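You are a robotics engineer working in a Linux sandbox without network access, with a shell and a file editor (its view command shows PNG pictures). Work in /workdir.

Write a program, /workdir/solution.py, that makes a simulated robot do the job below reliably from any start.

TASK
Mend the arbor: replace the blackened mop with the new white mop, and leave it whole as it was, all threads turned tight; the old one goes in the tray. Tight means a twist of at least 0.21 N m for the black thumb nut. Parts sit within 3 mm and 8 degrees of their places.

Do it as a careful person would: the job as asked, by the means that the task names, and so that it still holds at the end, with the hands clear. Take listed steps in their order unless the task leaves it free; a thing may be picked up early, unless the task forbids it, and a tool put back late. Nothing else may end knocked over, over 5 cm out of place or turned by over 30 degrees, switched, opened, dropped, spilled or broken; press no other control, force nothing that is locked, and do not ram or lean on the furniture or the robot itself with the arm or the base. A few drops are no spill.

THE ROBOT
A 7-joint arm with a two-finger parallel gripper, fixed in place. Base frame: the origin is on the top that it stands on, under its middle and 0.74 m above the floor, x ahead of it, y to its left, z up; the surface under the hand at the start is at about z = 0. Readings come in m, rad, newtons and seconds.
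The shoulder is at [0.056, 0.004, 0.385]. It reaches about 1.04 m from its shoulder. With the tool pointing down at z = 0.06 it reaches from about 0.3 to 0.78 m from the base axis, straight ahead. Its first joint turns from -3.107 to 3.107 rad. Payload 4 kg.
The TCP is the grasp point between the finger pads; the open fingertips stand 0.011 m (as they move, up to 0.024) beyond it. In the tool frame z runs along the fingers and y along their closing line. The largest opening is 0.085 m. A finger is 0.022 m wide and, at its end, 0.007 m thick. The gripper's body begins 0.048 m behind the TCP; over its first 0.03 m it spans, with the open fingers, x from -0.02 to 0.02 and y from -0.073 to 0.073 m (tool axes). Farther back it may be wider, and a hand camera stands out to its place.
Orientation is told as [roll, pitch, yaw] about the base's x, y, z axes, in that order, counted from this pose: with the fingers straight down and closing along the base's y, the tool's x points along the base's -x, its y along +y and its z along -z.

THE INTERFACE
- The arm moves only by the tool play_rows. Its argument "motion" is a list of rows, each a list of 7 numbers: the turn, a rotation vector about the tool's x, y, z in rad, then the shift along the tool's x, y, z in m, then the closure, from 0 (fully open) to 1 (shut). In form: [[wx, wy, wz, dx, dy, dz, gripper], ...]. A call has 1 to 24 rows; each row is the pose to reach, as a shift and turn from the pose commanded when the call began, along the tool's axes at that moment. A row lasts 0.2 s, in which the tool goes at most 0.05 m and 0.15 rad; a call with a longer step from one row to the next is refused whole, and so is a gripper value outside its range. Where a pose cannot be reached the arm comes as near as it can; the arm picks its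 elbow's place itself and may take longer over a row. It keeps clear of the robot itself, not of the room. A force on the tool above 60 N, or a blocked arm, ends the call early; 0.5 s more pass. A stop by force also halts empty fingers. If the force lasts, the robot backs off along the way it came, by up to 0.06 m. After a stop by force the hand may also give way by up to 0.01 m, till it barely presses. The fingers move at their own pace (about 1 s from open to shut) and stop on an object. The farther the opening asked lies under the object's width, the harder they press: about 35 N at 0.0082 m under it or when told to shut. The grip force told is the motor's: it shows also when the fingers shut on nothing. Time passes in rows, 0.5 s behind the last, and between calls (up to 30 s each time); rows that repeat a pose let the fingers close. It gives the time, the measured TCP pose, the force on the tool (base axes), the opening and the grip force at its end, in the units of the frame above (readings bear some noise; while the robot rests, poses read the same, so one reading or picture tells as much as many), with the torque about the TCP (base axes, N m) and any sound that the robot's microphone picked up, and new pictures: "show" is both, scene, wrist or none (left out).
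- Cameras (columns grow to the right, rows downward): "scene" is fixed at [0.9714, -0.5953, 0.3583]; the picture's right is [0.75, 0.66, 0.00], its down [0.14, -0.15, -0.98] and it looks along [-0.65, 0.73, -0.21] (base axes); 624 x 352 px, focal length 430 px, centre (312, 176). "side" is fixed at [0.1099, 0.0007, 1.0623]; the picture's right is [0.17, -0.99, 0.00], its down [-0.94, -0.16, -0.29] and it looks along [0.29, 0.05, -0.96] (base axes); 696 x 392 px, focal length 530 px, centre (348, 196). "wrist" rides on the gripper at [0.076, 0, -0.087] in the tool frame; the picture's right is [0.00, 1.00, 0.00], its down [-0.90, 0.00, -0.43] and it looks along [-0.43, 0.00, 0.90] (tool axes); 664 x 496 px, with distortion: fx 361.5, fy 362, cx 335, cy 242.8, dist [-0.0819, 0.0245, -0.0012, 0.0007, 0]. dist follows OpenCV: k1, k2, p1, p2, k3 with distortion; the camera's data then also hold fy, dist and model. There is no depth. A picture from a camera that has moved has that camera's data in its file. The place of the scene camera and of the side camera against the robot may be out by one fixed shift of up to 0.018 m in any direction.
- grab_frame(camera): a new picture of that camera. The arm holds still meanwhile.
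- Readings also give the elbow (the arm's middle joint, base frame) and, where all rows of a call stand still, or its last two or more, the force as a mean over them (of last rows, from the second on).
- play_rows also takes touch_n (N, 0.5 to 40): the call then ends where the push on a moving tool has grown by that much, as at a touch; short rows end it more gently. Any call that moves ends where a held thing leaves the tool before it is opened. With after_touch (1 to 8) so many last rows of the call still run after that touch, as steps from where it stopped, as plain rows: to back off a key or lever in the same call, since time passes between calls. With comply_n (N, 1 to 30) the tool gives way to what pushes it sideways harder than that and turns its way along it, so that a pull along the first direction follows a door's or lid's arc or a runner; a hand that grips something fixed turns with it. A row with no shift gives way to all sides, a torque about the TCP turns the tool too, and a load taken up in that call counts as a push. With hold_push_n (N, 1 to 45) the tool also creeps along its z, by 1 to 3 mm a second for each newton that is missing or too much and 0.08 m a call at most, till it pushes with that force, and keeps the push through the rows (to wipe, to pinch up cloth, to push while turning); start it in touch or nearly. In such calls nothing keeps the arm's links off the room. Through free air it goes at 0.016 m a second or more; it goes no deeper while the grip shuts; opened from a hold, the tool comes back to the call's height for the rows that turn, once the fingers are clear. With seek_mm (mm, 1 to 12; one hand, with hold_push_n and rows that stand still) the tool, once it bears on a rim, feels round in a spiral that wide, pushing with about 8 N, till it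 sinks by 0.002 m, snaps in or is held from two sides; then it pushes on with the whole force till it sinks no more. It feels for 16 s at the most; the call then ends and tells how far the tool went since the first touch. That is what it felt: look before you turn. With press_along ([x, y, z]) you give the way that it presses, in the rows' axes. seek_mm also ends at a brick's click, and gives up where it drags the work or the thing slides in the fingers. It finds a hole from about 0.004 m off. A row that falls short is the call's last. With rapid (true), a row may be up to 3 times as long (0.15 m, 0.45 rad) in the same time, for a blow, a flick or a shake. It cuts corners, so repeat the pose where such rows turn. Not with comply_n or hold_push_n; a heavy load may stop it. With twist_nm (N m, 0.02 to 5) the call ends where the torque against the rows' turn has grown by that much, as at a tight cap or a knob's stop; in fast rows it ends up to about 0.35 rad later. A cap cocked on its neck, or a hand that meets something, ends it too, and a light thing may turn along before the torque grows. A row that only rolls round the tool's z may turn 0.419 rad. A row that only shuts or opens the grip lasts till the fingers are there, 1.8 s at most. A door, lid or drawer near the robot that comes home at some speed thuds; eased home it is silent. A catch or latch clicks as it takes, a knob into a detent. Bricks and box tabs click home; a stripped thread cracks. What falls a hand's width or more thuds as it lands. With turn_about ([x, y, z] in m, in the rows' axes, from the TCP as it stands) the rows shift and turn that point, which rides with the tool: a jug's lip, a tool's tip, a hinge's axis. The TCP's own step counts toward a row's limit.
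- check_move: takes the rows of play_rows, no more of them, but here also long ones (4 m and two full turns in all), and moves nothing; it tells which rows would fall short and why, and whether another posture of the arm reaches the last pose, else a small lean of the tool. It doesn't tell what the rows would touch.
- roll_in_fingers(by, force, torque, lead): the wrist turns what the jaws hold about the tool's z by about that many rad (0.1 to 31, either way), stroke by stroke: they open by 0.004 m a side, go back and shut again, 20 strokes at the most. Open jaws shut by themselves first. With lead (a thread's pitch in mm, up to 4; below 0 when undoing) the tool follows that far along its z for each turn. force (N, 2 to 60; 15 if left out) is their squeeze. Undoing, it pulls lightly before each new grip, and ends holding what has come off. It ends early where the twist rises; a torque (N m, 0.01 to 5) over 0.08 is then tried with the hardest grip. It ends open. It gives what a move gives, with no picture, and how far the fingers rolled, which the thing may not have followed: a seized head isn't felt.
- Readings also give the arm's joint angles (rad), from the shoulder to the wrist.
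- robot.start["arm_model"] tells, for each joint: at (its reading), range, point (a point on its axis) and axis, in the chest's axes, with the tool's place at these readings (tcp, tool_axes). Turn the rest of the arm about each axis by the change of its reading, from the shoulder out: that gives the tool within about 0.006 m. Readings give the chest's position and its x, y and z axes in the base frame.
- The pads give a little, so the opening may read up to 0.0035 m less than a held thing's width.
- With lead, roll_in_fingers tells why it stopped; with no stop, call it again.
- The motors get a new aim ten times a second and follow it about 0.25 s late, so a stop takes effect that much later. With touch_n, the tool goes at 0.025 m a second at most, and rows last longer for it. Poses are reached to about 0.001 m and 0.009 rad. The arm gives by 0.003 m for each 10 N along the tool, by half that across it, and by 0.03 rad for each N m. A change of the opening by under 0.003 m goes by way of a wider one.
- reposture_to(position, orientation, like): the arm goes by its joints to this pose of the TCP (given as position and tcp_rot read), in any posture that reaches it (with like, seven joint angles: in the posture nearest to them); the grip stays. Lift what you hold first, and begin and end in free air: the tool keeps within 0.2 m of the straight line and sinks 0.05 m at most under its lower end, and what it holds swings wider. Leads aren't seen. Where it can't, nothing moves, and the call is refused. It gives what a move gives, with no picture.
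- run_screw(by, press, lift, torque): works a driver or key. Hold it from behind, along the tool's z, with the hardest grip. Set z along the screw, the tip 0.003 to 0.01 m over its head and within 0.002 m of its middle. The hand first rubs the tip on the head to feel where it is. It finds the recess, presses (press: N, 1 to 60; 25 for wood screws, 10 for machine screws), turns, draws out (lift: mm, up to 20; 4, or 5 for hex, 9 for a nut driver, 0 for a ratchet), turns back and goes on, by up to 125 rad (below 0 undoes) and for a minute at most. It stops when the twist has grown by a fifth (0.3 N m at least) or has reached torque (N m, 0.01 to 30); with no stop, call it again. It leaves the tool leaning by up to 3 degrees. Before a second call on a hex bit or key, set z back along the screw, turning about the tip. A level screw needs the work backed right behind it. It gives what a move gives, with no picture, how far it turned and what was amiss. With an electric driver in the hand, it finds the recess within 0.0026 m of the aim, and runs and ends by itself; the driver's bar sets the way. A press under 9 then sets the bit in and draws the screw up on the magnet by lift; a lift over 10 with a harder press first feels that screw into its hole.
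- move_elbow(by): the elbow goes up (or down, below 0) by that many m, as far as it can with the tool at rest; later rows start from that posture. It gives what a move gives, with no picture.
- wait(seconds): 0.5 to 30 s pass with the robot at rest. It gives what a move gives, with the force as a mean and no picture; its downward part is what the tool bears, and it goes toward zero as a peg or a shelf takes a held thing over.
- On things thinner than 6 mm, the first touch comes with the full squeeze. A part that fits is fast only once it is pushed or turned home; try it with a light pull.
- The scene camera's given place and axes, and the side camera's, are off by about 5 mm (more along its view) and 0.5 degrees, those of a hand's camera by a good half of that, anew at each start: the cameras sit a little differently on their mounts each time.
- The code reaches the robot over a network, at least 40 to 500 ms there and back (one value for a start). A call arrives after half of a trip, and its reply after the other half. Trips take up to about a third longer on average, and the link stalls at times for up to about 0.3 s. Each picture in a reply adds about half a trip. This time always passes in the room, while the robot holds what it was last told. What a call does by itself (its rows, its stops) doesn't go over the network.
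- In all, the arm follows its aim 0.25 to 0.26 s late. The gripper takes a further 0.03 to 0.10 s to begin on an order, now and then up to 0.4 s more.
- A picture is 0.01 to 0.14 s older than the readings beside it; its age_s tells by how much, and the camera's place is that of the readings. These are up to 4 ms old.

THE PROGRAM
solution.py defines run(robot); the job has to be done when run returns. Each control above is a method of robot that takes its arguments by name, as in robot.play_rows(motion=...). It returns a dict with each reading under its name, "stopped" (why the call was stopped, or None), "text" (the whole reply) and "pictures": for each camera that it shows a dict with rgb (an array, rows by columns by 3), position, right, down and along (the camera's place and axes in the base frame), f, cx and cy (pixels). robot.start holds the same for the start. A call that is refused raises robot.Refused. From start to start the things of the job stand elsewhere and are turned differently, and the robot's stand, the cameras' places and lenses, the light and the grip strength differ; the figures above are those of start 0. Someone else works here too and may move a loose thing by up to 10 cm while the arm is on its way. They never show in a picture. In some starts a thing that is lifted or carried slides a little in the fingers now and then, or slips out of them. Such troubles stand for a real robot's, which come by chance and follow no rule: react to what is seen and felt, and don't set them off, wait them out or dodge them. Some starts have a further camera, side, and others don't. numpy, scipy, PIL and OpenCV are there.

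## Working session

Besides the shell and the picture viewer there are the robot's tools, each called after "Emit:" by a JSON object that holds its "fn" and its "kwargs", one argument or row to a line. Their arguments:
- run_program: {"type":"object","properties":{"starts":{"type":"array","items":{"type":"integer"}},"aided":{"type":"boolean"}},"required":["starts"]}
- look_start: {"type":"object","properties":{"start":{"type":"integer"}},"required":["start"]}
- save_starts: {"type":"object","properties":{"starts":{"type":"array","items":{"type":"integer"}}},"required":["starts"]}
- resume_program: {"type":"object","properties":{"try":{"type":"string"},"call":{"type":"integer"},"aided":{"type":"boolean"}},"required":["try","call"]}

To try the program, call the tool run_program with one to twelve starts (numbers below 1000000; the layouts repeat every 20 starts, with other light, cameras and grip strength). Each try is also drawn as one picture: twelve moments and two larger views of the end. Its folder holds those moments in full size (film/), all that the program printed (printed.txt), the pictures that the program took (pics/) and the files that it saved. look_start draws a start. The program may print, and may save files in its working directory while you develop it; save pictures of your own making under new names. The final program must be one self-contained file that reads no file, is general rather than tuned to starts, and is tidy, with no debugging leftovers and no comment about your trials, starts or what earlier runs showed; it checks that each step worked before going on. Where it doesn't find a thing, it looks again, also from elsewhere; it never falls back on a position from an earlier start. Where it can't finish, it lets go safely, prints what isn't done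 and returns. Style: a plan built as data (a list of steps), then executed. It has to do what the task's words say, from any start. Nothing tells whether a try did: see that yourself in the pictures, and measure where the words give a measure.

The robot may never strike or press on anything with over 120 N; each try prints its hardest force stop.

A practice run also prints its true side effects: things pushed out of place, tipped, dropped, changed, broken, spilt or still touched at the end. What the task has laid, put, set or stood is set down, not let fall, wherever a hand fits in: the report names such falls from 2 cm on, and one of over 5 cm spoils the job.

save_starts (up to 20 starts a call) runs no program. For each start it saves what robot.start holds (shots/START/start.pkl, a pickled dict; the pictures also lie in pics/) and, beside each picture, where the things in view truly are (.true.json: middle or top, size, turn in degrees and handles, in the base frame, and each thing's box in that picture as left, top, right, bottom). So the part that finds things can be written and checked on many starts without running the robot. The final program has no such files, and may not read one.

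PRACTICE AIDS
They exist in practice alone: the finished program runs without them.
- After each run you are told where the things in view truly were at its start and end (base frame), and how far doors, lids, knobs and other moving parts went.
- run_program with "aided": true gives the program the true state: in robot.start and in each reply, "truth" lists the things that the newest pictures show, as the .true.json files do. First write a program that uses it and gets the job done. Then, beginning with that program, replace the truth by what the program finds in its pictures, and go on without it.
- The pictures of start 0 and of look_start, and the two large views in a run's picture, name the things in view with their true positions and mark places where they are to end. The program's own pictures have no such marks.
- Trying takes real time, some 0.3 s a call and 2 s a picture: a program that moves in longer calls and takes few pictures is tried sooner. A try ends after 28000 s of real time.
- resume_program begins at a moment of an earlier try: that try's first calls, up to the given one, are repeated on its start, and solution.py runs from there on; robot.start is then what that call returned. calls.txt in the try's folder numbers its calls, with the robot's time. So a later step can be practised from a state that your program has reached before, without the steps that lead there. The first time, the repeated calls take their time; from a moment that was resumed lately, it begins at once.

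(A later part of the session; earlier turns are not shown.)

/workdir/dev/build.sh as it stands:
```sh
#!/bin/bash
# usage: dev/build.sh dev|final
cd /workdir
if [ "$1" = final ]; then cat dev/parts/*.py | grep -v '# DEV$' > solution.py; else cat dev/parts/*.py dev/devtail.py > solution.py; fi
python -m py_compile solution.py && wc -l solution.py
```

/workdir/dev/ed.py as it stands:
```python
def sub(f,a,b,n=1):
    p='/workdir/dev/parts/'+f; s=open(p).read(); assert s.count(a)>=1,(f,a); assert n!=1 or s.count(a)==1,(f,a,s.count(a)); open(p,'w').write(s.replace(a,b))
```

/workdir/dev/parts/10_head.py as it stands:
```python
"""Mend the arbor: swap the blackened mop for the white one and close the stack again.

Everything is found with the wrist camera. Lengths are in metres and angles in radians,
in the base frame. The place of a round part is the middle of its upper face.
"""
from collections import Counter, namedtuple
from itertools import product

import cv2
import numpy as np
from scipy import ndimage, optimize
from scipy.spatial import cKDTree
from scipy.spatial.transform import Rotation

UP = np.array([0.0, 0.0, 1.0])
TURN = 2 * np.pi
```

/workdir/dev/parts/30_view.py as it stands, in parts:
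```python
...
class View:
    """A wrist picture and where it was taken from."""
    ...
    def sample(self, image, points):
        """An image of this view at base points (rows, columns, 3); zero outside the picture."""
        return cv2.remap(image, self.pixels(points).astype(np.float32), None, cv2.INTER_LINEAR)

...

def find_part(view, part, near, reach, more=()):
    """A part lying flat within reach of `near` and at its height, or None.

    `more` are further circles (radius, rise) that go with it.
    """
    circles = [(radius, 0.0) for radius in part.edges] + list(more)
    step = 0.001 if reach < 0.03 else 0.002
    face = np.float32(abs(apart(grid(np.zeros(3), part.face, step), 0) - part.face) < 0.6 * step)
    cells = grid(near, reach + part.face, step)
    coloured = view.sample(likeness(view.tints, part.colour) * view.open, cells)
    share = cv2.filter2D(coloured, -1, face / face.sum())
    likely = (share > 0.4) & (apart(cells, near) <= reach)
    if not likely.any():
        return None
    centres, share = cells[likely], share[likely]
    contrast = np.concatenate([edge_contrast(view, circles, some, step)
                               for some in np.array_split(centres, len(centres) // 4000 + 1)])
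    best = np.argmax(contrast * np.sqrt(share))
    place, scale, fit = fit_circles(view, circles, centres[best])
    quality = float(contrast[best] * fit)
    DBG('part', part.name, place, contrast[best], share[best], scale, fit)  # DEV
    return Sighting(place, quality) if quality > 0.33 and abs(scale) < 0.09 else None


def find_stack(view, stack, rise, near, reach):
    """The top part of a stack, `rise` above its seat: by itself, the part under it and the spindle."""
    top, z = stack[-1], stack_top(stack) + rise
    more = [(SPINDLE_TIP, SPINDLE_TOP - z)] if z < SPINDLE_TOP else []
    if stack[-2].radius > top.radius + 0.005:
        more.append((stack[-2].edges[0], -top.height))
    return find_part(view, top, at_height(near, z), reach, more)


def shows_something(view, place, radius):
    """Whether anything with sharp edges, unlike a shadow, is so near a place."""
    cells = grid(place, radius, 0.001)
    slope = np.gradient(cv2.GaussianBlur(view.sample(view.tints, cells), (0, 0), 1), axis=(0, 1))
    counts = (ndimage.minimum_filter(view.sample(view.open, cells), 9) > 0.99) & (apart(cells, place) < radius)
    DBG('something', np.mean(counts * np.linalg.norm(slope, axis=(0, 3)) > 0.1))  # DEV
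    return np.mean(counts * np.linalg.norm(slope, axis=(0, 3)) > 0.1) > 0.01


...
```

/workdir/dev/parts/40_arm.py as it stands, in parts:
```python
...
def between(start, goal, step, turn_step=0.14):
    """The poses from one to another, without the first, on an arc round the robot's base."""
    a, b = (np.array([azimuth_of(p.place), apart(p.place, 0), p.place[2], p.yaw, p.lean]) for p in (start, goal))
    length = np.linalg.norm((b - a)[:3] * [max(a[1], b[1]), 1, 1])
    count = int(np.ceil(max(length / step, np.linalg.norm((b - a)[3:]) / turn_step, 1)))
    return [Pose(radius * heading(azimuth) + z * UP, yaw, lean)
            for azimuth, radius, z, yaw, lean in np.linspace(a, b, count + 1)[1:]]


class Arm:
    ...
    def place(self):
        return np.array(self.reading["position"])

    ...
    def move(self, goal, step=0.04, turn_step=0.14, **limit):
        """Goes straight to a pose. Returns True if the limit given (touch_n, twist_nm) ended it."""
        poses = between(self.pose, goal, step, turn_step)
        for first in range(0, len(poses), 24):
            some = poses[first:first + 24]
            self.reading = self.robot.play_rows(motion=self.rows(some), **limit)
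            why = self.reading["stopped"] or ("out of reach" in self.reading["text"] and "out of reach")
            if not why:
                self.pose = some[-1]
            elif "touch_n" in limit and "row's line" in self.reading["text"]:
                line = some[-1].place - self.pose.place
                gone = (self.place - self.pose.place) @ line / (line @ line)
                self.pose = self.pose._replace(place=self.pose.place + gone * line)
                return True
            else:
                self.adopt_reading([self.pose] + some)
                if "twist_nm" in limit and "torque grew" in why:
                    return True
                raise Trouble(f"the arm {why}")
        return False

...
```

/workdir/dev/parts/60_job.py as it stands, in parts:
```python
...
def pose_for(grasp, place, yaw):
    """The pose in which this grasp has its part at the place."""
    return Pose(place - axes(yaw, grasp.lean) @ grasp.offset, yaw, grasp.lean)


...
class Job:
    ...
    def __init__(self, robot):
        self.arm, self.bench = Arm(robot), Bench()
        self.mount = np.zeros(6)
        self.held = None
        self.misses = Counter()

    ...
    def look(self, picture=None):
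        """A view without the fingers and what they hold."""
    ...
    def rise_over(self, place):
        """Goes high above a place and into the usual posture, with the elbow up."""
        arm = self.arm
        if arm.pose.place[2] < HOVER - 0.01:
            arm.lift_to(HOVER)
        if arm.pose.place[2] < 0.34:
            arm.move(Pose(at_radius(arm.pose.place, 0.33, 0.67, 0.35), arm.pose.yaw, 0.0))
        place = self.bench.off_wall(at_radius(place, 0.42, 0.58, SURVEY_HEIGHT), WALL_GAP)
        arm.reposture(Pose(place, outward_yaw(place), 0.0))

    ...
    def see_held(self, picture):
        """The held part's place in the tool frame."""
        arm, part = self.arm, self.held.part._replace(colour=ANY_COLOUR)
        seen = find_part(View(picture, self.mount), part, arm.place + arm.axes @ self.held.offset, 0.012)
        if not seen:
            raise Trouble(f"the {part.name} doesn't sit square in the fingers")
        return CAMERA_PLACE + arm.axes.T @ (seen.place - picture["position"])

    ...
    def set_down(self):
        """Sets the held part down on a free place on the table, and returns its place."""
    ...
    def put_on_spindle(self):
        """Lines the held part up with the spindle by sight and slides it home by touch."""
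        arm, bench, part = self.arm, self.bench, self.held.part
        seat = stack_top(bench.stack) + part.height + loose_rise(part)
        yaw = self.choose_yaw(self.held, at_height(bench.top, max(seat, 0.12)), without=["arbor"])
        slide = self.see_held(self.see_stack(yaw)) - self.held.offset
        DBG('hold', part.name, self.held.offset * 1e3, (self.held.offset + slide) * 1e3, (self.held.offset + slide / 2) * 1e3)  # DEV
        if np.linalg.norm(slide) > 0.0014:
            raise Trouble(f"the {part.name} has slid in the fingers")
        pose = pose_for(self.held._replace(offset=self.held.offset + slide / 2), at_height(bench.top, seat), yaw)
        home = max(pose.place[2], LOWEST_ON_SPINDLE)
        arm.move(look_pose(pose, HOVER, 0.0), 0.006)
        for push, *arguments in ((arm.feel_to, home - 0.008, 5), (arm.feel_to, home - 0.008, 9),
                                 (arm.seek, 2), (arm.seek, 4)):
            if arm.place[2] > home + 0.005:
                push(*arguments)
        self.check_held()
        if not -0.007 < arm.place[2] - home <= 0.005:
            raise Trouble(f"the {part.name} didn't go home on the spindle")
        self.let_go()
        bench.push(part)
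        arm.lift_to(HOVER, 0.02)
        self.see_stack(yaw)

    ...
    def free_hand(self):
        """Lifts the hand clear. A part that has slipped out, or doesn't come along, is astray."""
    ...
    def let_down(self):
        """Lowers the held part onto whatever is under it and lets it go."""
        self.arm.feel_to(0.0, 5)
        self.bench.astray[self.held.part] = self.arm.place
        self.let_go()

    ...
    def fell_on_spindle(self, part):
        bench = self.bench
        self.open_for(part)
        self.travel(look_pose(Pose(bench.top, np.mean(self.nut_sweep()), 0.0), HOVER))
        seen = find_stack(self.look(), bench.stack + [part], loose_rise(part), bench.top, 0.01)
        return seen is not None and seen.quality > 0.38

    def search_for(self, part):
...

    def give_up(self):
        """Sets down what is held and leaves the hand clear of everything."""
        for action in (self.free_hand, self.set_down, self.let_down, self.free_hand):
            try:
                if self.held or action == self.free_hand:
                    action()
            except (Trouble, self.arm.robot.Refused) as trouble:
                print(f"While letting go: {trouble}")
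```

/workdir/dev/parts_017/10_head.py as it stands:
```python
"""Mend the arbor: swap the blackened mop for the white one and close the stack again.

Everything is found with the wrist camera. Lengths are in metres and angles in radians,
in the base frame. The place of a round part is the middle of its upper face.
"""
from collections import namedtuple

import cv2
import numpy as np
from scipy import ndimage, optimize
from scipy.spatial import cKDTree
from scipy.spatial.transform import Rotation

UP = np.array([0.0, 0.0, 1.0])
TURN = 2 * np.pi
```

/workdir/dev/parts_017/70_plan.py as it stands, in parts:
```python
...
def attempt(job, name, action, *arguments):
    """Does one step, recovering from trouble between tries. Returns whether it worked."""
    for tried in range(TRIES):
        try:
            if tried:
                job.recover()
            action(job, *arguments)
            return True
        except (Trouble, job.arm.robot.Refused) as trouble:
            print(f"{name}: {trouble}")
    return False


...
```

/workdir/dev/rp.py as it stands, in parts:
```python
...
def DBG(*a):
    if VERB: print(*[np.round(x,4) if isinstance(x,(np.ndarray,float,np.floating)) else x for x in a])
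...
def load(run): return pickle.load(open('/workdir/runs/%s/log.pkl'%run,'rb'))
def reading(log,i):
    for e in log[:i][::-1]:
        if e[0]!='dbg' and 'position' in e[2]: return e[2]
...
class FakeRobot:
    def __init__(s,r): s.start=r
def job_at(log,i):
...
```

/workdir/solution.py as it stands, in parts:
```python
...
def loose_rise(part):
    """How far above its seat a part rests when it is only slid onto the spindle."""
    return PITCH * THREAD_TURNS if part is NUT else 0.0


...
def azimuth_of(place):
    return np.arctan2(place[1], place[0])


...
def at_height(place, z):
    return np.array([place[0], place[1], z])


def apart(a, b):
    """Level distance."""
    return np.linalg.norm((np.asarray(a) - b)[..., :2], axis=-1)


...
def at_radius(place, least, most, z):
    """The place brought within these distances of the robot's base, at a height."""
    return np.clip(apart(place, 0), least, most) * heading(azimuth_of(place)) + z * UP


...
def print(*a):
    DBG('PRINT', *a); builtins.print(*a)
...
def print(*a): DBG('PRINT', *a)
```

```bash
cd /workdir && cat > /tmp/e10.py <<'E'
exec(open('/workdir/dev/ed.py').read())
J='60_job.py'
sub('10_head.py','from itertools import product\n','from contextlib import suppress\nfrom itertools import product\n')
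s=open('/workdir/dev/parts/60_job.py').read()
s=s[:s.index('    def give_up(')]+'''    def give_up(self):
        """Sets down what is held, on a free place if it can, and leaves the hand clear."""
        with suppress(*self.troubles):
            self.free_hand()
            if self.held:
                self.set_down()
        with suppress(*self.troubles):
            if self.held:
                self.let_down()
            self.free_hand()
'''
open('/workdir/dev/parts/60_job.py','w').write(s)
sub(J,'''        self.mount = np.zeros(6)
''','''        self.troubles = (Trouble, robot.Refused)
        self.mount = np.zeros(6)
''')
sub('70_plan.py','except (Trouble, job.arm.robot.Refused) as trouble:','except job.troubles as trouble:')
sub('40_arm.py','''            why = self.reading["stopped"] or ("out of reach" in self.reading["text"] and "out of reach")
''','''            why = self.reading["stopped"]
            if not why and "out of reach" in self.reading["text"]:
                why = "fell short of a pose"
''')
sub('40_arm.py','''    a, b = (np.array([azimuth_of(p.place), apart(p.place, 0), p.place[2], p.yaw, p.lean]) for p in (start, goal))
''','''    a, b = np.array([(azimuth_of(pose.place), apart(pose.place, 0), pose.place[2], pose.yaw, pose.lean)
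                     for pose in (start, goal)])
''')
sub('30_view.py','''    counts = (ndimage.minimum_filter(view.sample(view.open, cells), 9) > 0.99) & (apart(cells, place) < radius)
    DBG('something', np.mean(counts * np.linalg.norm(slope, axis=(0, 3)) > 0.1))  # DEV
    return np.mean(counts * np.linalg.norm(slope, axis=(0, 3)) > 0.1) > 0.01
''','''    in_sight = ndimage.minimum_filter(view.sample(view.open, cells), 9) > 0.99
    sharp = (np.linalg.norm(slope, axis=(0, 3)) > 0.1) & in_sight & (apart(cells, place) < radius)
    DBG('something', sharp.mean())  # DEV
    return sharp.mean() > 0.01
''')
sub('30_view.py','def find_part(view, part, near, reach, more=()):','def find_part(view, part, near, reach, more=(), enough=0.33):')
sub('30_view.py','''    `more` are further circles (radius, rise) that go with it.
''','''    `more` are further circles (radius, rise) that go with it; `enough` is the least quality.
''')
sub('30_view.py','if quality > 0.33 and abs','if quality > enough and abs')
sub('30_view.py','def find_stack(view, stack, rise, near, reach):','def find_stack(view, stack, rise, near, reach, enough=0.33):')
sub('30_view.py','at_height(near, z), reach, more)','at_height(near, z), reach, more, enough)')
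sub(J,'''        seen = find_stack(self.look(), bench.stack + [part], loose_rise(part), bench.top, 0.01)
        return seen is not None and seen.quality > 0.38
''','''        return bool(find_stack(self.look(), bench.stack + [part], loose_rise(part), bench.top, 0.01, 0.38))
''')
sub(J,'''        seen = find_part(View(picture, self.mount), part, arm.place + arm.axes @ self.held.offset, 0.012)
''','''        near = arm.place + arm.axes @ self.held.offset
        seen = find_part(View(picture, self.mount), part, near, 0.012, enough=0.25)
''')
sub(J,'''        pose = pose_for(self.held._replace(offset=self.held.offset + slide / 2), at_height(bench.top, seat), yaw)
''','''        grasp = self.held._replace(offset=self.held.offset + slide / 2)
        pose = pose_for(grasp, at_height(bench.top, seat), yaw)
''')
E
python /tmp/e10.py; sed -i 's/^    def __init__(s,r): s.start=r/    Refused=KeyError\n    def __init__(s,r): s.start=r/' dev/rp.py; dev/build.sh final; grep -n "DBG\|DEV\|truth" solution.py; awk 'length>110' solution.py | wc -l; python - <<'E'
import ast,re
src=open('/workdir/solution.py').read(); t=ast.parse(src)
names=[]
for n in ast.walk(t):
    if isinstance(n,(ast.FunctionDef,ast.ClassDef)): names.append(n.name)
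for n in t.body:
    if isinstance(n,ast.Assign):
        for x in ast.walk(n.targets[0]):
            if isinstance(x,ast.Name): names.append(x.id)
    if isinstance(n,(ast.Import,ast.ImportFrom)): names+=[a.asname or a.name for a in n.names]
print([n for n in set(names) if len(re.findall(r'\b'+n+r'\b',src))<2])
E
cp solution.py dev/sol_026_final.py; rm -rf dev/parts_026; cp -r dev/parts dev/parts_026
```

```text
1391 solution.py
0
['run']
```

Emit:
{"fn": "run_program", "kwargs": {
  "starts": [100,101,102,103,104,105,106,107,108,109,110,111]
}}

```text
start 100: the program ran to its end; ended at 547 s after 319 calls; force stops 0; side effects: none; picture: runs/026_start100/film.png
truly, at the start (base frame, m): arbor block middle [0.392, 0.18, 0.083], turned 30.0 degrees; steel flange middle [0.392, 0.18, 0.05], turned 30.0 degrees; yellow sisal mop middle [0.392, 0.18, 0.062], turned 30.0 degrees; brass spacer middle [0.392, 0.18, 0.078], turned 30.0 degrees; white mop middle [0.421, 0.053, 0.008], turned 167.0 degrees; brass spacer middle [0.392, 0.18, 0.112], turned 30.0 degrees; red felt mop middle [0.392, 0.18, 0.128], turned 30.0 degrees; steel flange middle [0.392, 0.18, 0.14], turned 30.0 degrees; black thumb nut middle [0.392, 0.18, 0.152], turned 30.0 degrees; blackened mop middle [0.392, 0.18, 0.095], turned 30.0 degrees; scrap top [0.608, 0.025, 0.004], turned -44.0 degrees; arbor leaflet middle [0.214, 0.374, 0.133], turned 0.0 degrees
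truly, at the end (base frame, m): arbor block middle [0.392, 0.18, 0.083], turned 30.0 degrees; steel flange middle [0.392, 0.18, 0.05], turned 29.0 degrees; yellow sisal mop middle [0.392, 0.18, 0.062], turned 29.0 degrees; brass spacer middle [0.392, 0.18, 0.078], turned 29.0 degrees; white mop middle [0.391, 0.18, 0.095], turned -162.0 degrees; brass spacer middle [0.391, 0.179, 0.112], turned 24.0 degrees; red felt mop middle [0.392, 0.18, 0.128], turned 28.0 degrees; steel flange middle [0.391, 0.179, 0.14], turned 25.0 degrees; black thumb nut middle [0.392, 0.18, 0.152], turned 60.0 degrees; blackened mop middle [0.613, 0.021, 0.012], turned 8.0 degrees; scrap top [0.608, 0.025, 0.004], turned -44.0 degrees; arbor leaflet middle [0.214, 0.374, 0.133], turned 0.0 degrees
Done: the white mop is on, the nut is tight and the blackened mop is in the tray.

start 101: the program ran to its end; ended at 635 s after 366 calls; force stops 0; side effects: none; picture: runs/026_start101/film.png
truly, at the start (base frame, m): arbor block middle [0.646, 0.097, 0.083], turned 177.0 degrees; yellow sisal mop middle [0.646, 0.097, 0.062], turned 177.0 degrees; white mop middle [0.487, 0.064, 0.008], turned -157.0 degrees; brass spacer middle [0.646, 0.097, 0.112], turned 177.0 degrees; red felt mop middle [0.646, 0.097, 0.128], turned 177.0 degrees; steel flange middle [0.646, 0.097, 0.14], turned 177.0 degrees; black thumb nut middle [0.646, 0.097, 0.152], turned 177.0 degrees; blackened mop middle [0.646, 0.097, 0.095], turned 177.0 degrees; scrap top [0.413, 0.236, 0.004], turned 170.0 degrees; arbor leaflet middle [0.776, -0.152, 0.133], turned 161.0 degrees
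truly, at the end (base frame, m): arbor block middle [0.646, 0.097, 0.083], turned 177.0 degrees; yellow sisal mop middle [0.646, 0.097, 0.062], turned 177.0 degrees; white mop middle [0.646, 0.097, 0.095], turned -178.0 degrees; brass spacer middle [0.646, 0.098, 0.112], turned -174.0 degrees; red felt mop middle [0.646, 0.097, 0.128], turned 170.0 degrees; steel flange middle [0.646, 0.098, 0.14], turned 176.0 degrees; black thumb nut middle [0.646, 0.097, 0.152], turned -157.0 degrees; blackened mop middle [0.416, 0.232, 0.012], turned -162.0 degrees; scrap top [0.413, 0.236, 0.004], turned 170.0 degrees
put the white mop on: the fingers didn't close on the white mop
put the spacer back: the spacer has slid in the fingers
Done: the white mop is on, the nut is tight and the blackened mop is in the tray.

start 102: the program ran to its end; ended at 646 s after 349 calls; force stops 0; side effects: none; picture: runs/026_start102/film.png
truly, at the start (base frame, m): arbor block middle [0.633, 0.14, 0.083], turned 60.0 degrees; yellow sisal mop middle [0.633, 0.14, 0.062], turned 60.0 degrees; brass spacer middle [0.633, 0.14, 0.078], turned 60.0 degrees; white mop middle [0.525, 0.0, 0.008], turned 116.0 degrees; brass spacer middle [0.633, 0.14, 0.112], turned 60.0 degrees; red felt mop middle [0.633, 0.14, 0.128], turned 60.0 degrees; steel flange middle [0.633, 0.14, 0.14], turned 60.0 degrees; black thumb nut middle [0.633, 0.14, 0.152], turned 60.0 degrees; blackened mop middle [0.633, 0.14, 0.095], turned 60.0 degrees; scrap top [0.834, 0.108, 0.004], turned 22.0 degrees; arbor leaflet middle [0.282, 0.256, 0.133], turned -15.0 degrees
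truly, at the end (base frame, m): arbor block middle [0.634, 0.14, 0.083], turned 61.0 degrees; yellow sisal mop middle [0.634, 0.14, 0.062], turned 60.0 degrees; brass spacer middle [0.634, 0.14, 0.078], turned 60.0 degrees; white mop middle [0.634, 0.14, 0.095], turned 126.0 degrees; brass spacer middle [0.634, 0.14, 0.112], turned 58.0 degrees; red felt mop middle [0.633, 0.14, 0.128], turned 56.0 degrees; steel flange middle [0.634, 0.14, 0.14], turned 58.0 degrees; black thumb nut middle [0.634, 0.14, 0.152], turned 87.0 degrees; blackened mop middle [0.84, 0.104, 0.012], turned -65.0 degrees; scrap top [0.834, 0.108, 0.004], turned 22.0 degrees
put the white mop on: the white mop has slid in the fingers
Done: the white mop is on, the nut is tight and the blackened mop is in the tray.

start 103: the program ran to its end; ended at 573 s after 330 calls; force stops 0; side effects: none; picture: runs/026_start103/film.png
truly, at the start (base frame, m): arbor block middle [0.441, 0.499, 0.083], turned 178.0 degrees; steel flange middle [0.441, 0.499, 0.05], turned 178.0 degrees; yellow sisal mop middle [0.441, 0.499, 0.062], turned 178.0 degrees; brass spacer middle [0.441, 0.499, 0.078], turned 178.0 degrees; white mop middle [0.288, 0.392, 0.008], turned 122.0 degrees; brass spacer middle [0.441, 0.499, 0.112], turned 178.0 degrees; red felt mop middle [0.441, 0.499, 0.128], turned 178.0 degrees; steel flange middle [0.441, 0.499, 0.14], turned 178.0 degrees; black thumb nut middle [0.441, 0.499, 0.152], turned 178.0 degrees; blackened mop middle [0.441, 0.499, 0.095], turned 178.0 degrees; scrap top [0.084, 0.31, 0.004], turned -139.0 degrees; tray middle [0.084, 0.31, 0.013], turned -139.0 degrees
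truly, at the end (base frame, m): arbor block middle [0.441, 0.499, 0.083], turned 178.0 degrees; steel flange middle [0.441, 0.499, 0.05], turned 177.0 degrees; yellow sisal mop middle [0.441, 0.499, 0.062], turned 177.0 degrees; brass spacer middle [0.441, 0.499, 0.078], turned 177.0 degrees; white mop middle [0.441, 0.499, 0.095], turned 116.0 degrees; brass spacer middle [0.441, 0.499, 0.112], turned 175.0 degrees; red felt mop middle [0.441, 0.499, 0.128], turned 175.0 degrees; steel flange middle [0.441, 0.499, 0.14], turned 175.0 degrees; black thumb nut middle [0.441, 0.499, 0.152], turned -153.0 degrees; blackened mop middle [0.087, 0.307, 0.012], turned -159.0 degrees; scrap top [0.084, 0.31, 0.004], turned -139.0 degrees
put the blackened mop in the tray: the arm fell short of a pose
put the blackened mop in the tray: the arm fell short of a pose
Done: the white mop is on, the nut is tight and the blackened mop is in the tray.

start 104: the program ran to its end; ended at 490 s after 308 calls; force stops 0; side effects: none; picture: runs/026_start104/film.png
truly, at the start (base frame, m): arbor block middle [0.442, 0.299, 0.083], turned -28.0 degrees; yellow sisal mop middle [0.442, 0.299, 0.062], turned -28.0 degrees; brass spacer middle [0.442, 0.299, 0.078], turned -28.0 degrees; white mop middle [0.584, 0.281, 0.008], turned 13.0 degrees; brass spacer middle [0.442, 0.299, 0.112], turned -28.0 degrees; red felt mop middle [0.442, 0.299, 0.128], turned -28.0 degrees; steel flange middle [0.442, 0.299, 0.14], turned -28.0 degrees; black thumb nut middle [0.442, 0.299, 0.152], turned -28.0 degrees; blackened mop middle [0.442, 0.299, 0.095], turned -28.0 degrees; scrap top [0.661, 0.112, 0.004], turned -71.0 degrees; arbor leaflet middle [0.264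, 0.55, 0.133], turned 2.0 degrees
truly, at the end (base frame, m): arbor block middle [0.442, 0.299, 0.083], turned -28.0 degrees; yellow sisal mop middle [0.442, 0.299, 0.062], turned -28.0 degrees; brass spacer middle [0.442, 0.299, 0.078], turned -28.0 degrees; white mop middle [0.442, 0.299, 0.095], turned 19.0 degrees; brass spacer middle [0.441, 0.298, 0.112], turned -38.0 degrees; red felt mop middle [0.441, 0.299, 0.128], turned -30.0 degrees; steel flange middle [0.441, 0.298, 0.14], turned -40.0 degrees; black thumb nut middle [0.442, 0.299, 0.152], turned -2.0 degrees; blackened mop middle [0.664, 0.112, 0.012], turned -52.0 degrees; scrap top [0.661, 0.112, 0.004], turned -71.0 degrees
Done: the white mop is on, the nut is tight and the blackened mop is in the tray.

start 105: the program ran to its end; ended at 706 s after 401 calls; force stops 0; side effects: none; picture: runs/026_start105/film.png
truly, at the start (base frame, m): arbor block middle [0.533, 0.033, 0.083], turned -68.0 degrees; yellow sisal mop middle [0.533, 0.033, 0.062], turned -68.0 degrees; white mop middle [0.694, -0.025, 0.008], turned 17.0 degrees; red felt mop middle [0.533, 0.033, 0.128], turned -68.0 degrees; steel flange middle [0.533, 0.033, 0.14], turned -68.0 degrees; black thumb nut middle [0.533, 0.033, 0.152], turned -68.0 degrees; blackened mop middle [0.533, 0.033, 0.095], turned -68.0 degrees; scrap top [0.828, -0.026, 0.004], turned -31.0 degrees; arbor leaflet middle [0.36, 0.265, 0.133], turned 10.0 degrees
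truly, at the end (base frame, m): arbor block middle [0.532, 0.034, 0.083], turned -68.0 degrees; yellow sisal mop middle [0.532, 0.034, 0.062], turned -68.0 degrees; white mop middle [0.532, 0.033, 0.095], turned 17.0 degrees; red felt mop middle [0.533, 0.034, 0.128], turned -71.0 degrees; steel flange middle [0.532, 0.033, 0.14], turned 12.0 degrees; black thumb nut middle [0.532, 0.034, 0.152], turned -43.0 degrees; blackened mop middle [0.831, -0.025, 0.012], turned -83.0 degrees; scrap top [0.828, -0.026, 0.004], turned -31.0 degrees; arbor leaflet middle [0.36, 0.265, 0.133], turned 10.0 degrees
put the white mop on: the fingers didn't close on the white mop
put the flange back: the flange has slid in the fingers
put the flange back: the arm stopped in row 1: the held thing left the tool; the commanded pose is now the measured one
Done: the white mop is on, the nut is tight and the blackened mop is in the tray.

start 106: the program ran to its end; ended at 597 s after 383 calls; force stops 0; side effects: none; picture: runs/026_start106/film.png
truly, at the start (base frame, m): arbor block middle [0.485, 0.028, 0.083], turned 43.0 degrees; yellow sisal mop middle [0.485, 0.028, 0.062], turned 43.0 degrees; brass spacer middle [0.485, 0.028, 0.078], turned 43.0 degrees; white mop middle [0.655, -0.067, 0.008], turned -112.0 degrees; brass spacer middle [0.485, 0.028, 0.112], turned 43.0 degrees; red felt mop middle [0.485, 0.028, 0.128], turned 43.0 degrees; steel flange middle [0.485, 0.028, 0.14], turned 43.0 degrees; black thumb nut middle [0.485, 0.028, 0.152], turned 43.0 degrees; blackened mop middle [0.485, 0.028, 0.095], turned 43.0 degrees; scrap top [0.851, -0.105, 0.004], turned -40.0 degrees
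truly, at the end (base frame, m): arbor block middle [0.485, 0.028, 0.083], turned 43.0 degrees; yellow sisal mop middle [0.485, 0.028, 0.062], turned 43.0 degrees; brass spacer middle [0.485, 0.028, 0.078], turned 43.0 degrees; white mop middle [0.485, 0.028, 0.095], turned -103.0 degrees; brass spacer middle [0.485, 0.028, 0.112], turned 40.0 degrees; red felt mop middle [0.485, 0.028, 0.128], turned 43.0 degrees; steel flange middle [0.485, 0.028, 0.14], turned 39.0 degrees; black thumb nut middle [0.485, 0.028, 0.152], turned 74.0 degrees; blackened mop middle [0.856, -0.107, 0.012], turned -87.0 degrees; scrap top [0.851, -0.105, 0.004], turned -40.0 degrees; arbor leaflet middle [0.385, 0.231, 0.133], turned 0.0 degrees
put the white mop on: the white mop doesn't sit square in the fingers
put the white mop on: the white mop has slid in the fingers
Done: the white mop is on, the nut is tight and the blackened mop is in the tray.

start 107: the program ran to its end; ended at 562 s after 304 calls; force stops 0; side effects: none; picture: runs/026_start107/film.png
truly, at the start (base frame, m): arbor block middle [0.593, 0.106, 0.083], turned 13.0 degrees; yellow sisal mop middle [0.593, 0.106, 0.062], turned 13.0 degrees; white mop middle [0.576, -0.049, 0.008], turned -106.0 degrees; red felt mop middle [0.593, 0.106, 0.128], turned 13.0 degrees; steel flange middle [0.593, 0.106, 0.14], turned 13.0 degrees; black thumb nut middle [0.593, 0.106, 0.152], turned 13.0 degrees; blackened mop middle [0.593, 0.106, 0.095], turned 13.0 degrees; scrap top [0.773, 0.03, 0.004], turned -8.0 degrees; arbor leaflet middle [0.209, 0.32, 0.133], turned -4.0 degrees
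truly, at the end (base frame, m): arbor block middle [0.592, 0.105, 0.083], turned 13.0 degrees; yellow sisal mop middle [0.592, 0.105, 0.062], turned 12.0 degrees; white mop middle [0.592, 0.105, 0.095], turned -97.0 degrees; red felt mop middle [0.592, 0.105, 0.128], turned 10.0 degrees; steel flange middle [0.593, 0.106, 0.14], turned 7.0 degrees; black thumb nut middle [0.592, 0.105, 0.152], turned 42.0 degrees; blackened mop middle [0.775, 0.031, 0.012], turned 9.0 degrees; scrap top [0.774, 0.031, 0.004], turned -8.0 degrees
Done: the white mop is on, the nut is tight and the blackened mop is in the tray.

start 108: the program ran to its end; ended at 570 s after 319 calls; force stops 0; side effects: none; picture: runs/026_start108/film.png
truly, at the start (base frame, m): arbor block middle [0.434, -0.152, 0.083], turned -119.0 degrees; yellow sisal mop middle [0.434, -0.152, 0.062], turned -119.0 degrees; brass spacer middle [0.434, -0.152, 0.078], turned -119.0 degrees; white mop middle [0.514, -0.352, 0.008], turned 36.0 degrees; brass spacer middle [0.434, -0.152, 0.112], turned -119.0 degrees; red felt mop middle [0.434, -0.152, 0.128], turned -119.0 degrees; steel flange middle [0.434, -0.152, 0.14], turned -119.0 degrees; black thumb nut middle [0.434, -0.152, 0.152], turned -119.0 degrees; blackened mop middle [0.434, -0.152, 0.095], turned -119.0 degrees; scrap top [0.704, -0.31, 0.004], turned -68.0 degrees
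truly, at the end (base frame, m): arbor block middle [0.434, -0.152, 0.083], turned -119.0 degrees; yellow sisal mop middle [0.434, -0.152, 0.062], turned -120.0 degrees; brass spacer middle [0.434, -0.152, 0.078], turned -120.0 degrees; white mop middle [0.434, -0.151, 0.095], turned 67.0 degrees; brass spacer middle [0.433, -0.152, 0.112], turned -122.0 degrees; red felt mop middle [0.434, -0.151, 0.128], turned 168.0 degrees; steel flange middle [0.433, -0.152, 0.14], turned -123.0 degrees; black thumb nut middle [0.434, -0.152, 0.152], turned -95.0 degrees; blackened mop middle [0.71, -0.315, 0.012], turned -124.0 degrees; scrap top [0.704, -0.31, 0.004], turned -68.0 degrees; arbor leaflet middle [0.495, 0.124, 0.133], turned -43.0 degrees
Done: the white mop is on, the nut is tight and the blackened mop is in the tray.

start 109: the program ran to its end; ended at 516 s after 312 calls; force stops 0; side effects: none; picture: runs/026_start109/film.png
truly, at the start (base frame, m): arbor block middle [0.503, 0.343, 0.083], turned -24.0 degrees; steel flange middle [0.503, 0.343, 0.05], turned -24.0 degrees; yellow sisal mop middle [0.503, 0.343, 0.062], turned -24.0 degrees; brass spacer middle [0.503, 0.343, 0.078], turned -24.0 degrees; white mop middle [0.574, 0.115, 0.008], turned -37.0 degrees; brass spacer middle [0.503, 0.343, 0.112], turned -24.0 degrees; red felt mop middle [0.503, 0.343, 0.128], turned -24.0 degrees; steel flange middle [0.503, 0.343, 0.14], turned -24.0 degrees; black thumb nut middle [0.503, 0.343, 0.152], turned -24.0 degrees; blackened mop middle [0.503, 0.343, 0.095], turned -24.0 degrees; scrap top [0.693, 0.339, 0.004], turned 8.0 degrees
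truly, at the end (base frame, m): arbor block middle [0.503, 0.343, 0.083], turned -24.0 degrees; steel flange middle [0.503, 0.342, 0.05], turned -25.0 degrees; yellow sisal mop middle [0.503, 0.342, 0.062], turned -25.0 degrees; brass spacer middle [0.503, 0.342, 0.078], turned -25.0 degrees; white mop middle [0.503, 0.342, 0.095], turned -15.0 degrees; brass spacer middle [0.503, 0.342, 0.112], turned -28.0 degrees; red felt mop middle [0.502, 0.342, 0.128], turned -28.0 degrees; steel flange middle [0.503, 0.343, 0.14], turned -29.0 degrees; black thumb nut middle [0.503, 0.343, 0.152], turned 5.0 degrees; blackened mop middle [0.696, 0.339, 0.012], turned -32.0 degrees; scrap top [0.693, 0.339, 0.004], turned 8.0 degrees; arbor leaflet middle [0.319, 0.549, 0.133], turned 5.0 degrees
Done: the white mop is on, the nut is tight and the blackened mop is in the tray.

start 110: the program ran to its end; ended at 572 s after 332 calls; force stops 0; side effects: none; picture: runs/026_start110/film.png
truly, at the start (base frame, m): arbor block middle [0.43, 0.117, 0.083], turned 15.0 degrees; steel flange middle [0.43, 0.117, 0.05], turned 15.0 degrees; yellow sisal mop middle [0.43, 0.117, 0.062], turned 15.0 degrees; brass spacer middle [0.43, 0.117, 0.078], turned 15.0 degrees; white mop middle [0.584, 0.007, 0.008], turned -158.0 degrees; brass spacer middle [0.43, 0.117, 0.112], turned 15.0 degrees; red felt mop middle [0.43, 0.117, 0.128], turned 15.0 degrees; steel flange middle [0.43, 0.117, 0.14], turned 15.0 degrees; black thumb nut middle [0.43, 0.117, 0.152], turned 15.0 degrees; blackened mop middle [0.43, 0.117, 0.095], turned 15.0 degrees; scrap top [0.559, -0.14, 0.004], turned 76.0 degrees; tray middle [0.559, -0.14, 0.013], turned 76.0 degrees
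truly, at the end (base frame, m): arbor block middle [0.43, 0.117, 0.083], turned 15.0 degrees; steel flange middle [0.43, 0.117, 0.05], turned 15.0 degrees; yellow sisal mop middle [0.43, 0.117, 0.062], turned 15.0 degrees; brass spacer middle [0.43, 0.117, 0.078], turned 15.0 degrees; white mop middle [0.43, 0.117, 0.095], turned -145.0 degrees; brass spacer middle [0.43, 0.117, 0.112], turned 13.0 degrees; red felt mop middle [0.431, 0.117, 0.128], turned -52.0 degrees; steel flange middle [0.43, 0.117, 0.14], turned 12.0 degrees; black thumb nut middle [0.43, 0.117, 0.152], turned 46.0 degrees; blackened mop middle [0.56, -0.138, 0.012], turned -13.0 degrees; scrap top [0.559, -0.14, 0.004], turned 76.0 degrees
put the red mop back: the fingers met something above the red mop
Done: the white mop is on, the nut is tight and the blackened mop is in the tray.

start 111: the program ran to its end; ended at 489 s after 305 calls; force stops 0; side effects: none; picture: runs/026_start111/film.png
truly, at the start (base frame, m): arbor block middle [0.618, 0.233, 0.083], turned -103.0 degrees; yellow sisal mop middle [0.618, 0.233, 0.062], turned -103.0 degrees; white mop middle [0.547, -0.037, 0.008], turned 25.0 degrees; red felt mop middle [0.618, 0.233, 0.128], turned -103.0 degrees; steel flange middle [0.618, 0.233, 0.14], turned -103.0 degrees; black thumb nut middle [0.618, 0.233, 0.152], turned -103.0 degrees; blackened mop middle [0.618, 0.233, 0.095], turned -103.0 degrees; scrap top [0.424, 0.15, 0.004], turned 37.0 degrees; tray middle [0.424, 0.15, 0.013], turned 37.0 degrees; arbor leaflet middle [0.813, 0.111, 0.133], turned -136.0 degrees
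truly, at the end (base frame, m): arbor block middle [0.618, 0.233, 0.083], turned -103.0 degrees; yellow sisal mop middle [0.618, 0.233, 0.062], turned -103.0 degrees; white mop middle [0.618, 0.233, 0.095], turned -19.0 degrees; red felt mop middle [0.618, 0.233, 0.128], turned -85.0 degrees; steel flange middle [0.618, 0.232, 0.14], turned -103.0 degrees; black thumb nut middle [0.618, 0.233, 0.152], turned -76.0 degrees; blackened mop middle [0.425, 0.146, 0.012], turned -103.0 degrees; scrap top [0.424, 0.15, 0.004], turned 37.0 degrees; tray middle [0.424, 0.15, 0.013], turned 37.0 degrees; arbor leaflet middle [0.813, 0.111, 0.133], turned -136.0 degrees
Done: the white mop is on, the nut is tight and the blackened mop is in the tray.
```

View /workdir/runs/026_start103/film.png

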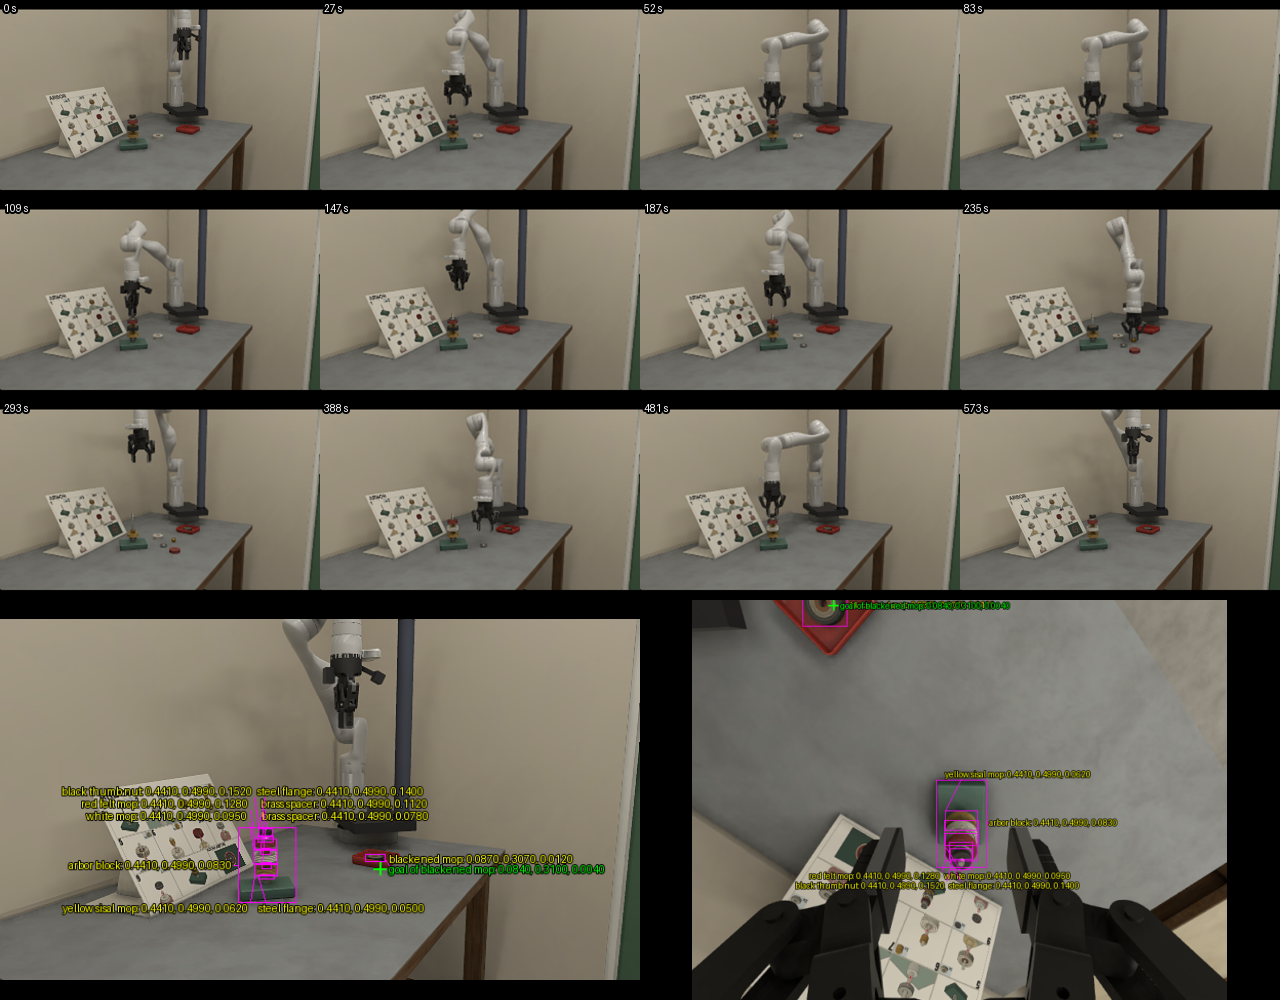

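```bash
cd /workdir; ls runs/026_start103 | head; grep -n -i "reach" runs/026_start103/calls.txt | head -5 | cut -c1-300; sed -n 1,3p runs/026_start103/calls.txt | cut -c1-200
```

```text
calls.txt
film
film.png
pics
printed.txt
solution.py
1 0.1 s grab_frame
2 7.3 s reposture_to
3 8.1 s play_rows
```

```bash
cd /workdir && dev/build.sh dev
```

```text
1445 solution.py
```

Emit:
{"fn": "run_program", "kwargs": {
  "starts": [103,106,102],
  "aided": true
}}

```text
start 103: the program ran to its end; ended at 579 s after 329 calls; force stops 0; side effects: none; picture: runs/027_start103/film.png
truly, at the start (base frame, m): arbor block middle [0.441, 0.499, 0.083], turned 178.0 degrees; steel flange middle [0.441, 0.499, 0.05], turned 178.0 degrees; yellow sisal mop middle [0.441, 0.499, 0.062], turned 178.0 degrees; brass spacer middle [0.441, 0.499, 0.078], turned 178.0 degrees; white mop middle [0.288, 0.392, 0.008], turned 122.0 degrees; brass spacer middle [0.441, 0.499, 0.112], turned 178.0 degrees; red felt mop middle [0.441, 0.499, 0.128], turned 178.0 degrees; steel flange middle [0.441, 0.499, 0.14], turned 178.0 degrees; black thumb nut middle [0.441, 0.499, 0.152], turned 178.0 degrees; blackened mop middle [0.441, 0.499, 0.095], turned 178.0 degrees; scrap top [0.084, 0.31, 0.004], turned -139.0 degrees; tray middle [0.084, 0.31, 0.013], turned -139.0 degrees
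truly, at the end (base frame, m): arbor block middle [0.441, 0.499, 0.083], turned 178.0 degrees; steel flange middle [0.441, 0.499, 0.05], turned 177.0 degrees; yellow sisal mop middle [0.441, 0.499, 0.062], turned 177.0 degrees; brass spacer middle [0.441, 0.499, 0.078], turned 177.0 degrees; white mop middle [0.44, 0.499, 0.095], turned 116.0 degrees; brass spacer middle [0.44, 0.499, 0.112], turned 176.0 degrees; red felt mop middle [0.441, 0.499, 0.128], turned 179.0 degrees; steel flange middle [0.441, 0.499, 0.14], turned 180.0 degrees; black thumb nut middle [0.441, 0.499, 0.152], turned -146.0 degrees; blackened mop middle [0.088, 0.308, 0.012], turned -159.0 degrees; scrap top [0.084, 0.31, 0.004], turned -139.0 degrees
put the blackened mop in the tray: the arm fell short of a pose
put the blackened mop in the tray: the arm fell short of a pose
Done: the white mop is on, the nut is tight and the blackened mop is in the tray.
real 624 s

start 106: the program ran to its end; ended at 554 s after 344 calls; force stops 0; side effects: none; picture: runs/027_start106/film.png
truly, at the start (base frame, m): arbor block middle [0.485, 0.028, 0.083], turned 43.0 degrees; yellow sisal mop middle [0.485, 0.028, 0.062], turned 43.0 degrees; brass spacer middle [0.485, 0.028, 0.078], turned 43.0 degrees; white mop middle [0.655, -0.067, 0.008], turned -112.0 degrees; brass spacer middle [0.485, 0.028, 0.112], turned 43.0 degrees; red felt mop middle [0.485, 0.028, 0.128], turned 43.0 degrees; steel flange middle [0.485, 0.028, 0.14], turned 43.0 degrees; black thumb nut middle [0.485, 0.028, 0.152], turned 43.0 degrees; blackened mop middle [0.485, 0.028, 0.095], turned 43.0 degrees; scrap top [0.851, -0.105, 0.004], turned -40.0 degrees
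truly, at the end (base frame, m): arbor block middle [0.484, 0.028, 0.083], turned 43.0 degrees; yellow sisal mop middle [0.484, 0.028, 0.062], turned 43.0 degrees; brass spacer middle [0.484, 0.028, 0.078], turned 43.0 degrees; white mop middle [0.485, 0.028, 0.095], turned -100.0 degrees; brass spacer middle [0.484, 0.027, 0.112], turned 39.0 degrees; red felt mop middle [0.485, 0.027, 0.128], turned 44.0 degrees; steel flange middle [0.485, 0.027, 0.14], turned 38.0 degrees; black thumb nut middle [0.484, 0.028, 0.152], turned 76.0 degrees; blackened mop middle [0.856, -0.106, 0.012], turned -100.0 degrees; scrap top [0.851, -0.105, 0.004], turned -40.0 degrees; arbor leaflet middle [0.385, 0.231, 0.133], turned 0.0 degrees
put the flange back: the flange has slid in the fingers
Done: the white mop is on, the nut is tight and the blackened mop is in the tray.
real 605 s

start 102: the program ran to its end; ended at 584 s after 307 calls; force stops 0; side effects: none; picture: runs/027_start102/film.png
truly, at the start (base frame, m): arbor block middle [0.633, 0.14, 0.083], turned 60.0 degrees; yellow sisal mop middle [0.633, 0.14, 0.062], turned 60.0 degrees; brass spacer middle [0.633, 0.14, 0.078], turned 60.0 degrees; white mop middle [0.525, 0.0, 0.008], turned 116.0 degrees; brass spacer middle [0.633, 0.14, 0.112], turned 60.0 degrees; red felt mop middle [0.633, 0.14, 0.128], turned 60.0 degrees; steel flange middle [0.633, 0.14, 0.14], turned 60.0 degrees; black thumb nut middle [0.633, 0.14, 0.152], turned 60.0 degrees; blackened mop middle [0.633, 0.14, 0.095], turned 60.0 degrees; scrap top [0.834, 0.108, 0.004], turned 22.0 degrees; arbor leaflet middle [0.282, 0.256, 0.133], turned -15.0 degrees
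truly, at the end (base frame, m): arbor block middle [0.634, 0.14, 0.083], turned 60.0 degrees; yellow sisal mop middle [0.633, 0.14, 0.062], turned 60.0 degrees; brass spacer middle [0.634, 0.14, 0.078], turned 60.0 degrees; white mop middle [0.633, 0.14, 0.095], turned 125.0 degrees; brass spacer middle [0.633, 0.14, 0.112], turned 58.0 degrees; red felt mop middle [0.634, 0.14, 0.128], turned 56.0 degrees; steel flange middle [0.633, 0.14, 0.14], turned 58.0 degrees; black thumb nut middle [0.634, 0.14, 0.152], turned 87.0 degrees; blackened mop middle [0.839, 0.104, 0.012], turned -64.0 degrees; scrap top [0.834, 0.108, 0.004], turned 22.0 degrees
Done: the white mop is on, the nut is tight and the blackened mop is in the tray.
real 609 s
```

```bash
cd /workdir && grep -B3 -A1 "out of reach.*joint\|out of reach.*short" runs/027_start103/trace.txt | grep -v "pic\|^part\|^shape" | cut -c1-240 | tail -12; cat > dev/holds.py <<'E'
import sys,glob,pickle,numpy as np
from scipy.spatial.transform import Rotation
for d in sorted(sum((glob.glob('/workdir/runs/%s_start*'%a) for a in sys.argv[1:]),[])):
    log=pickle.load(open(d+'/log.pkl','rb')); last=None; pics=[]
    for i,e in enumerate(log):
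        if e[0]!='dbg' and 'position' in e[2]: last=e[2]
        if e[0]=='grab_frame': pics.append((i,last,e[2].get('truth',[])))
        if e[0]=='dbg' and e[1][0]=='hold':
            s=e[1][3]-e[1][2]
            if np.linalg.norm(s)>1.0:
                out=[]
                for k,r,tr in pics[-2:]:
                    A=Rotation.from_euler('xyz',r['tcp_rot']).as_matrix()@np.diag([-1,1,-1])
                    t=min(tr,key=lambda t:np.linalg.norm(np.array(t.get('centre',[9,9,9]))-r['position']))
                    out.append((k,np.round(A.T@(np.array(t['centre'])-r['position'])*1e3,1).tolist(),t['tilt']))
                print(d[-12:],e[1][1],np.round(s,1),out)
E
python dev/holds.py 018 021 022 027
```

```text
154 279.5 play n5 p[-0.0314,0.315,0.2941] y-3.04 q-0.2,1.0,-1.5 F[-0.2, 0.2, -0.7] M0.01 w0.0661  ["out of reach, approached as far as the arm can: row 4 (row 4: the arm would meet the robot's body; short by 0.029 m and 0.122 rad)"]
PRINT put the blackened mop in the tray: the arm fell short of a pose
155 280.6 wait{'seconds': 0.5} n0 p[-0.0316,0.315,0.2939] y-3.04 q-0.2,1.0,-1.5 F[0.0, -0.8, -0.3] M-0.01 w0.0661  
156 282.1 play n1 p[-0.0316,0.315,0.2949] y-3.04 q-0.2,1.0,-1.5 F[0.9, 0.1, 0.7] M0.00 w0.0720  
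157 283.5 play n2 p[-0.0324,0.3206,0.316] y-3.04 q-0.4,1.1,-1.2 F[0.1, -0.1, -0.3] M0.00 w0.0720  ["out of reach, approached as far as the arm can: row 1 (row 1: the arm would meet the robot's body; short by 0.007 m and 0.035 rad)"]
PRINT put the blackened mop in the tray: the arm fell short of a pose
/018_start12 white mop [-5.1  0.4 -0. ] [(232, [-1.0, 0.2, 17.9], 0), (238, [-0.6, 0.1, 11.1], 0)]
/018_start13 spacer [-0.8  0.1  1.5] [(242, [0.1, 0.1, 20.3], 0), (247, [1.1, 1.2, 18.9], 0)]
/018_start15 thumb nut [-0.7 -0.6  0.4] [(384, [0.7, -0.2, 20.5], 0), (389, [1.0, -0.5, 19.9], 0)]
/018_start16 flange [ 1.7  0.  -0.1] [(325, [-0.7, -0.4, 20.5], 0), (330, [-1.0, 0.5, 22.1], 0)]
/021_start41 white mop [-0.6 -0.1  1.6] [(228, [-0.6, -0.5, 18.3], 0), (234, [-0.1, -0.5, 16.5], 0)]
027_start106 flange [ 1.9 -0.3  0.2] [(322, [-1.6, -0.6, 20.5], 0), (328, [-0.9, -0.2, 22.5], 0)]
```

```bash
cd /workdir && python - <<'E'
exec(open('/workdir/dev/ed.py').read())
sub('60_job.py','at_radius(arm.pose.place, 0.33, 0.67, 0.35)','at_radius(arm.pose.place, 0.42, 0.67, 0.35)')
E
dev/build.sh final; cp solution.py dev/sol_028_final.py
```

```text
1391 solution.py
```

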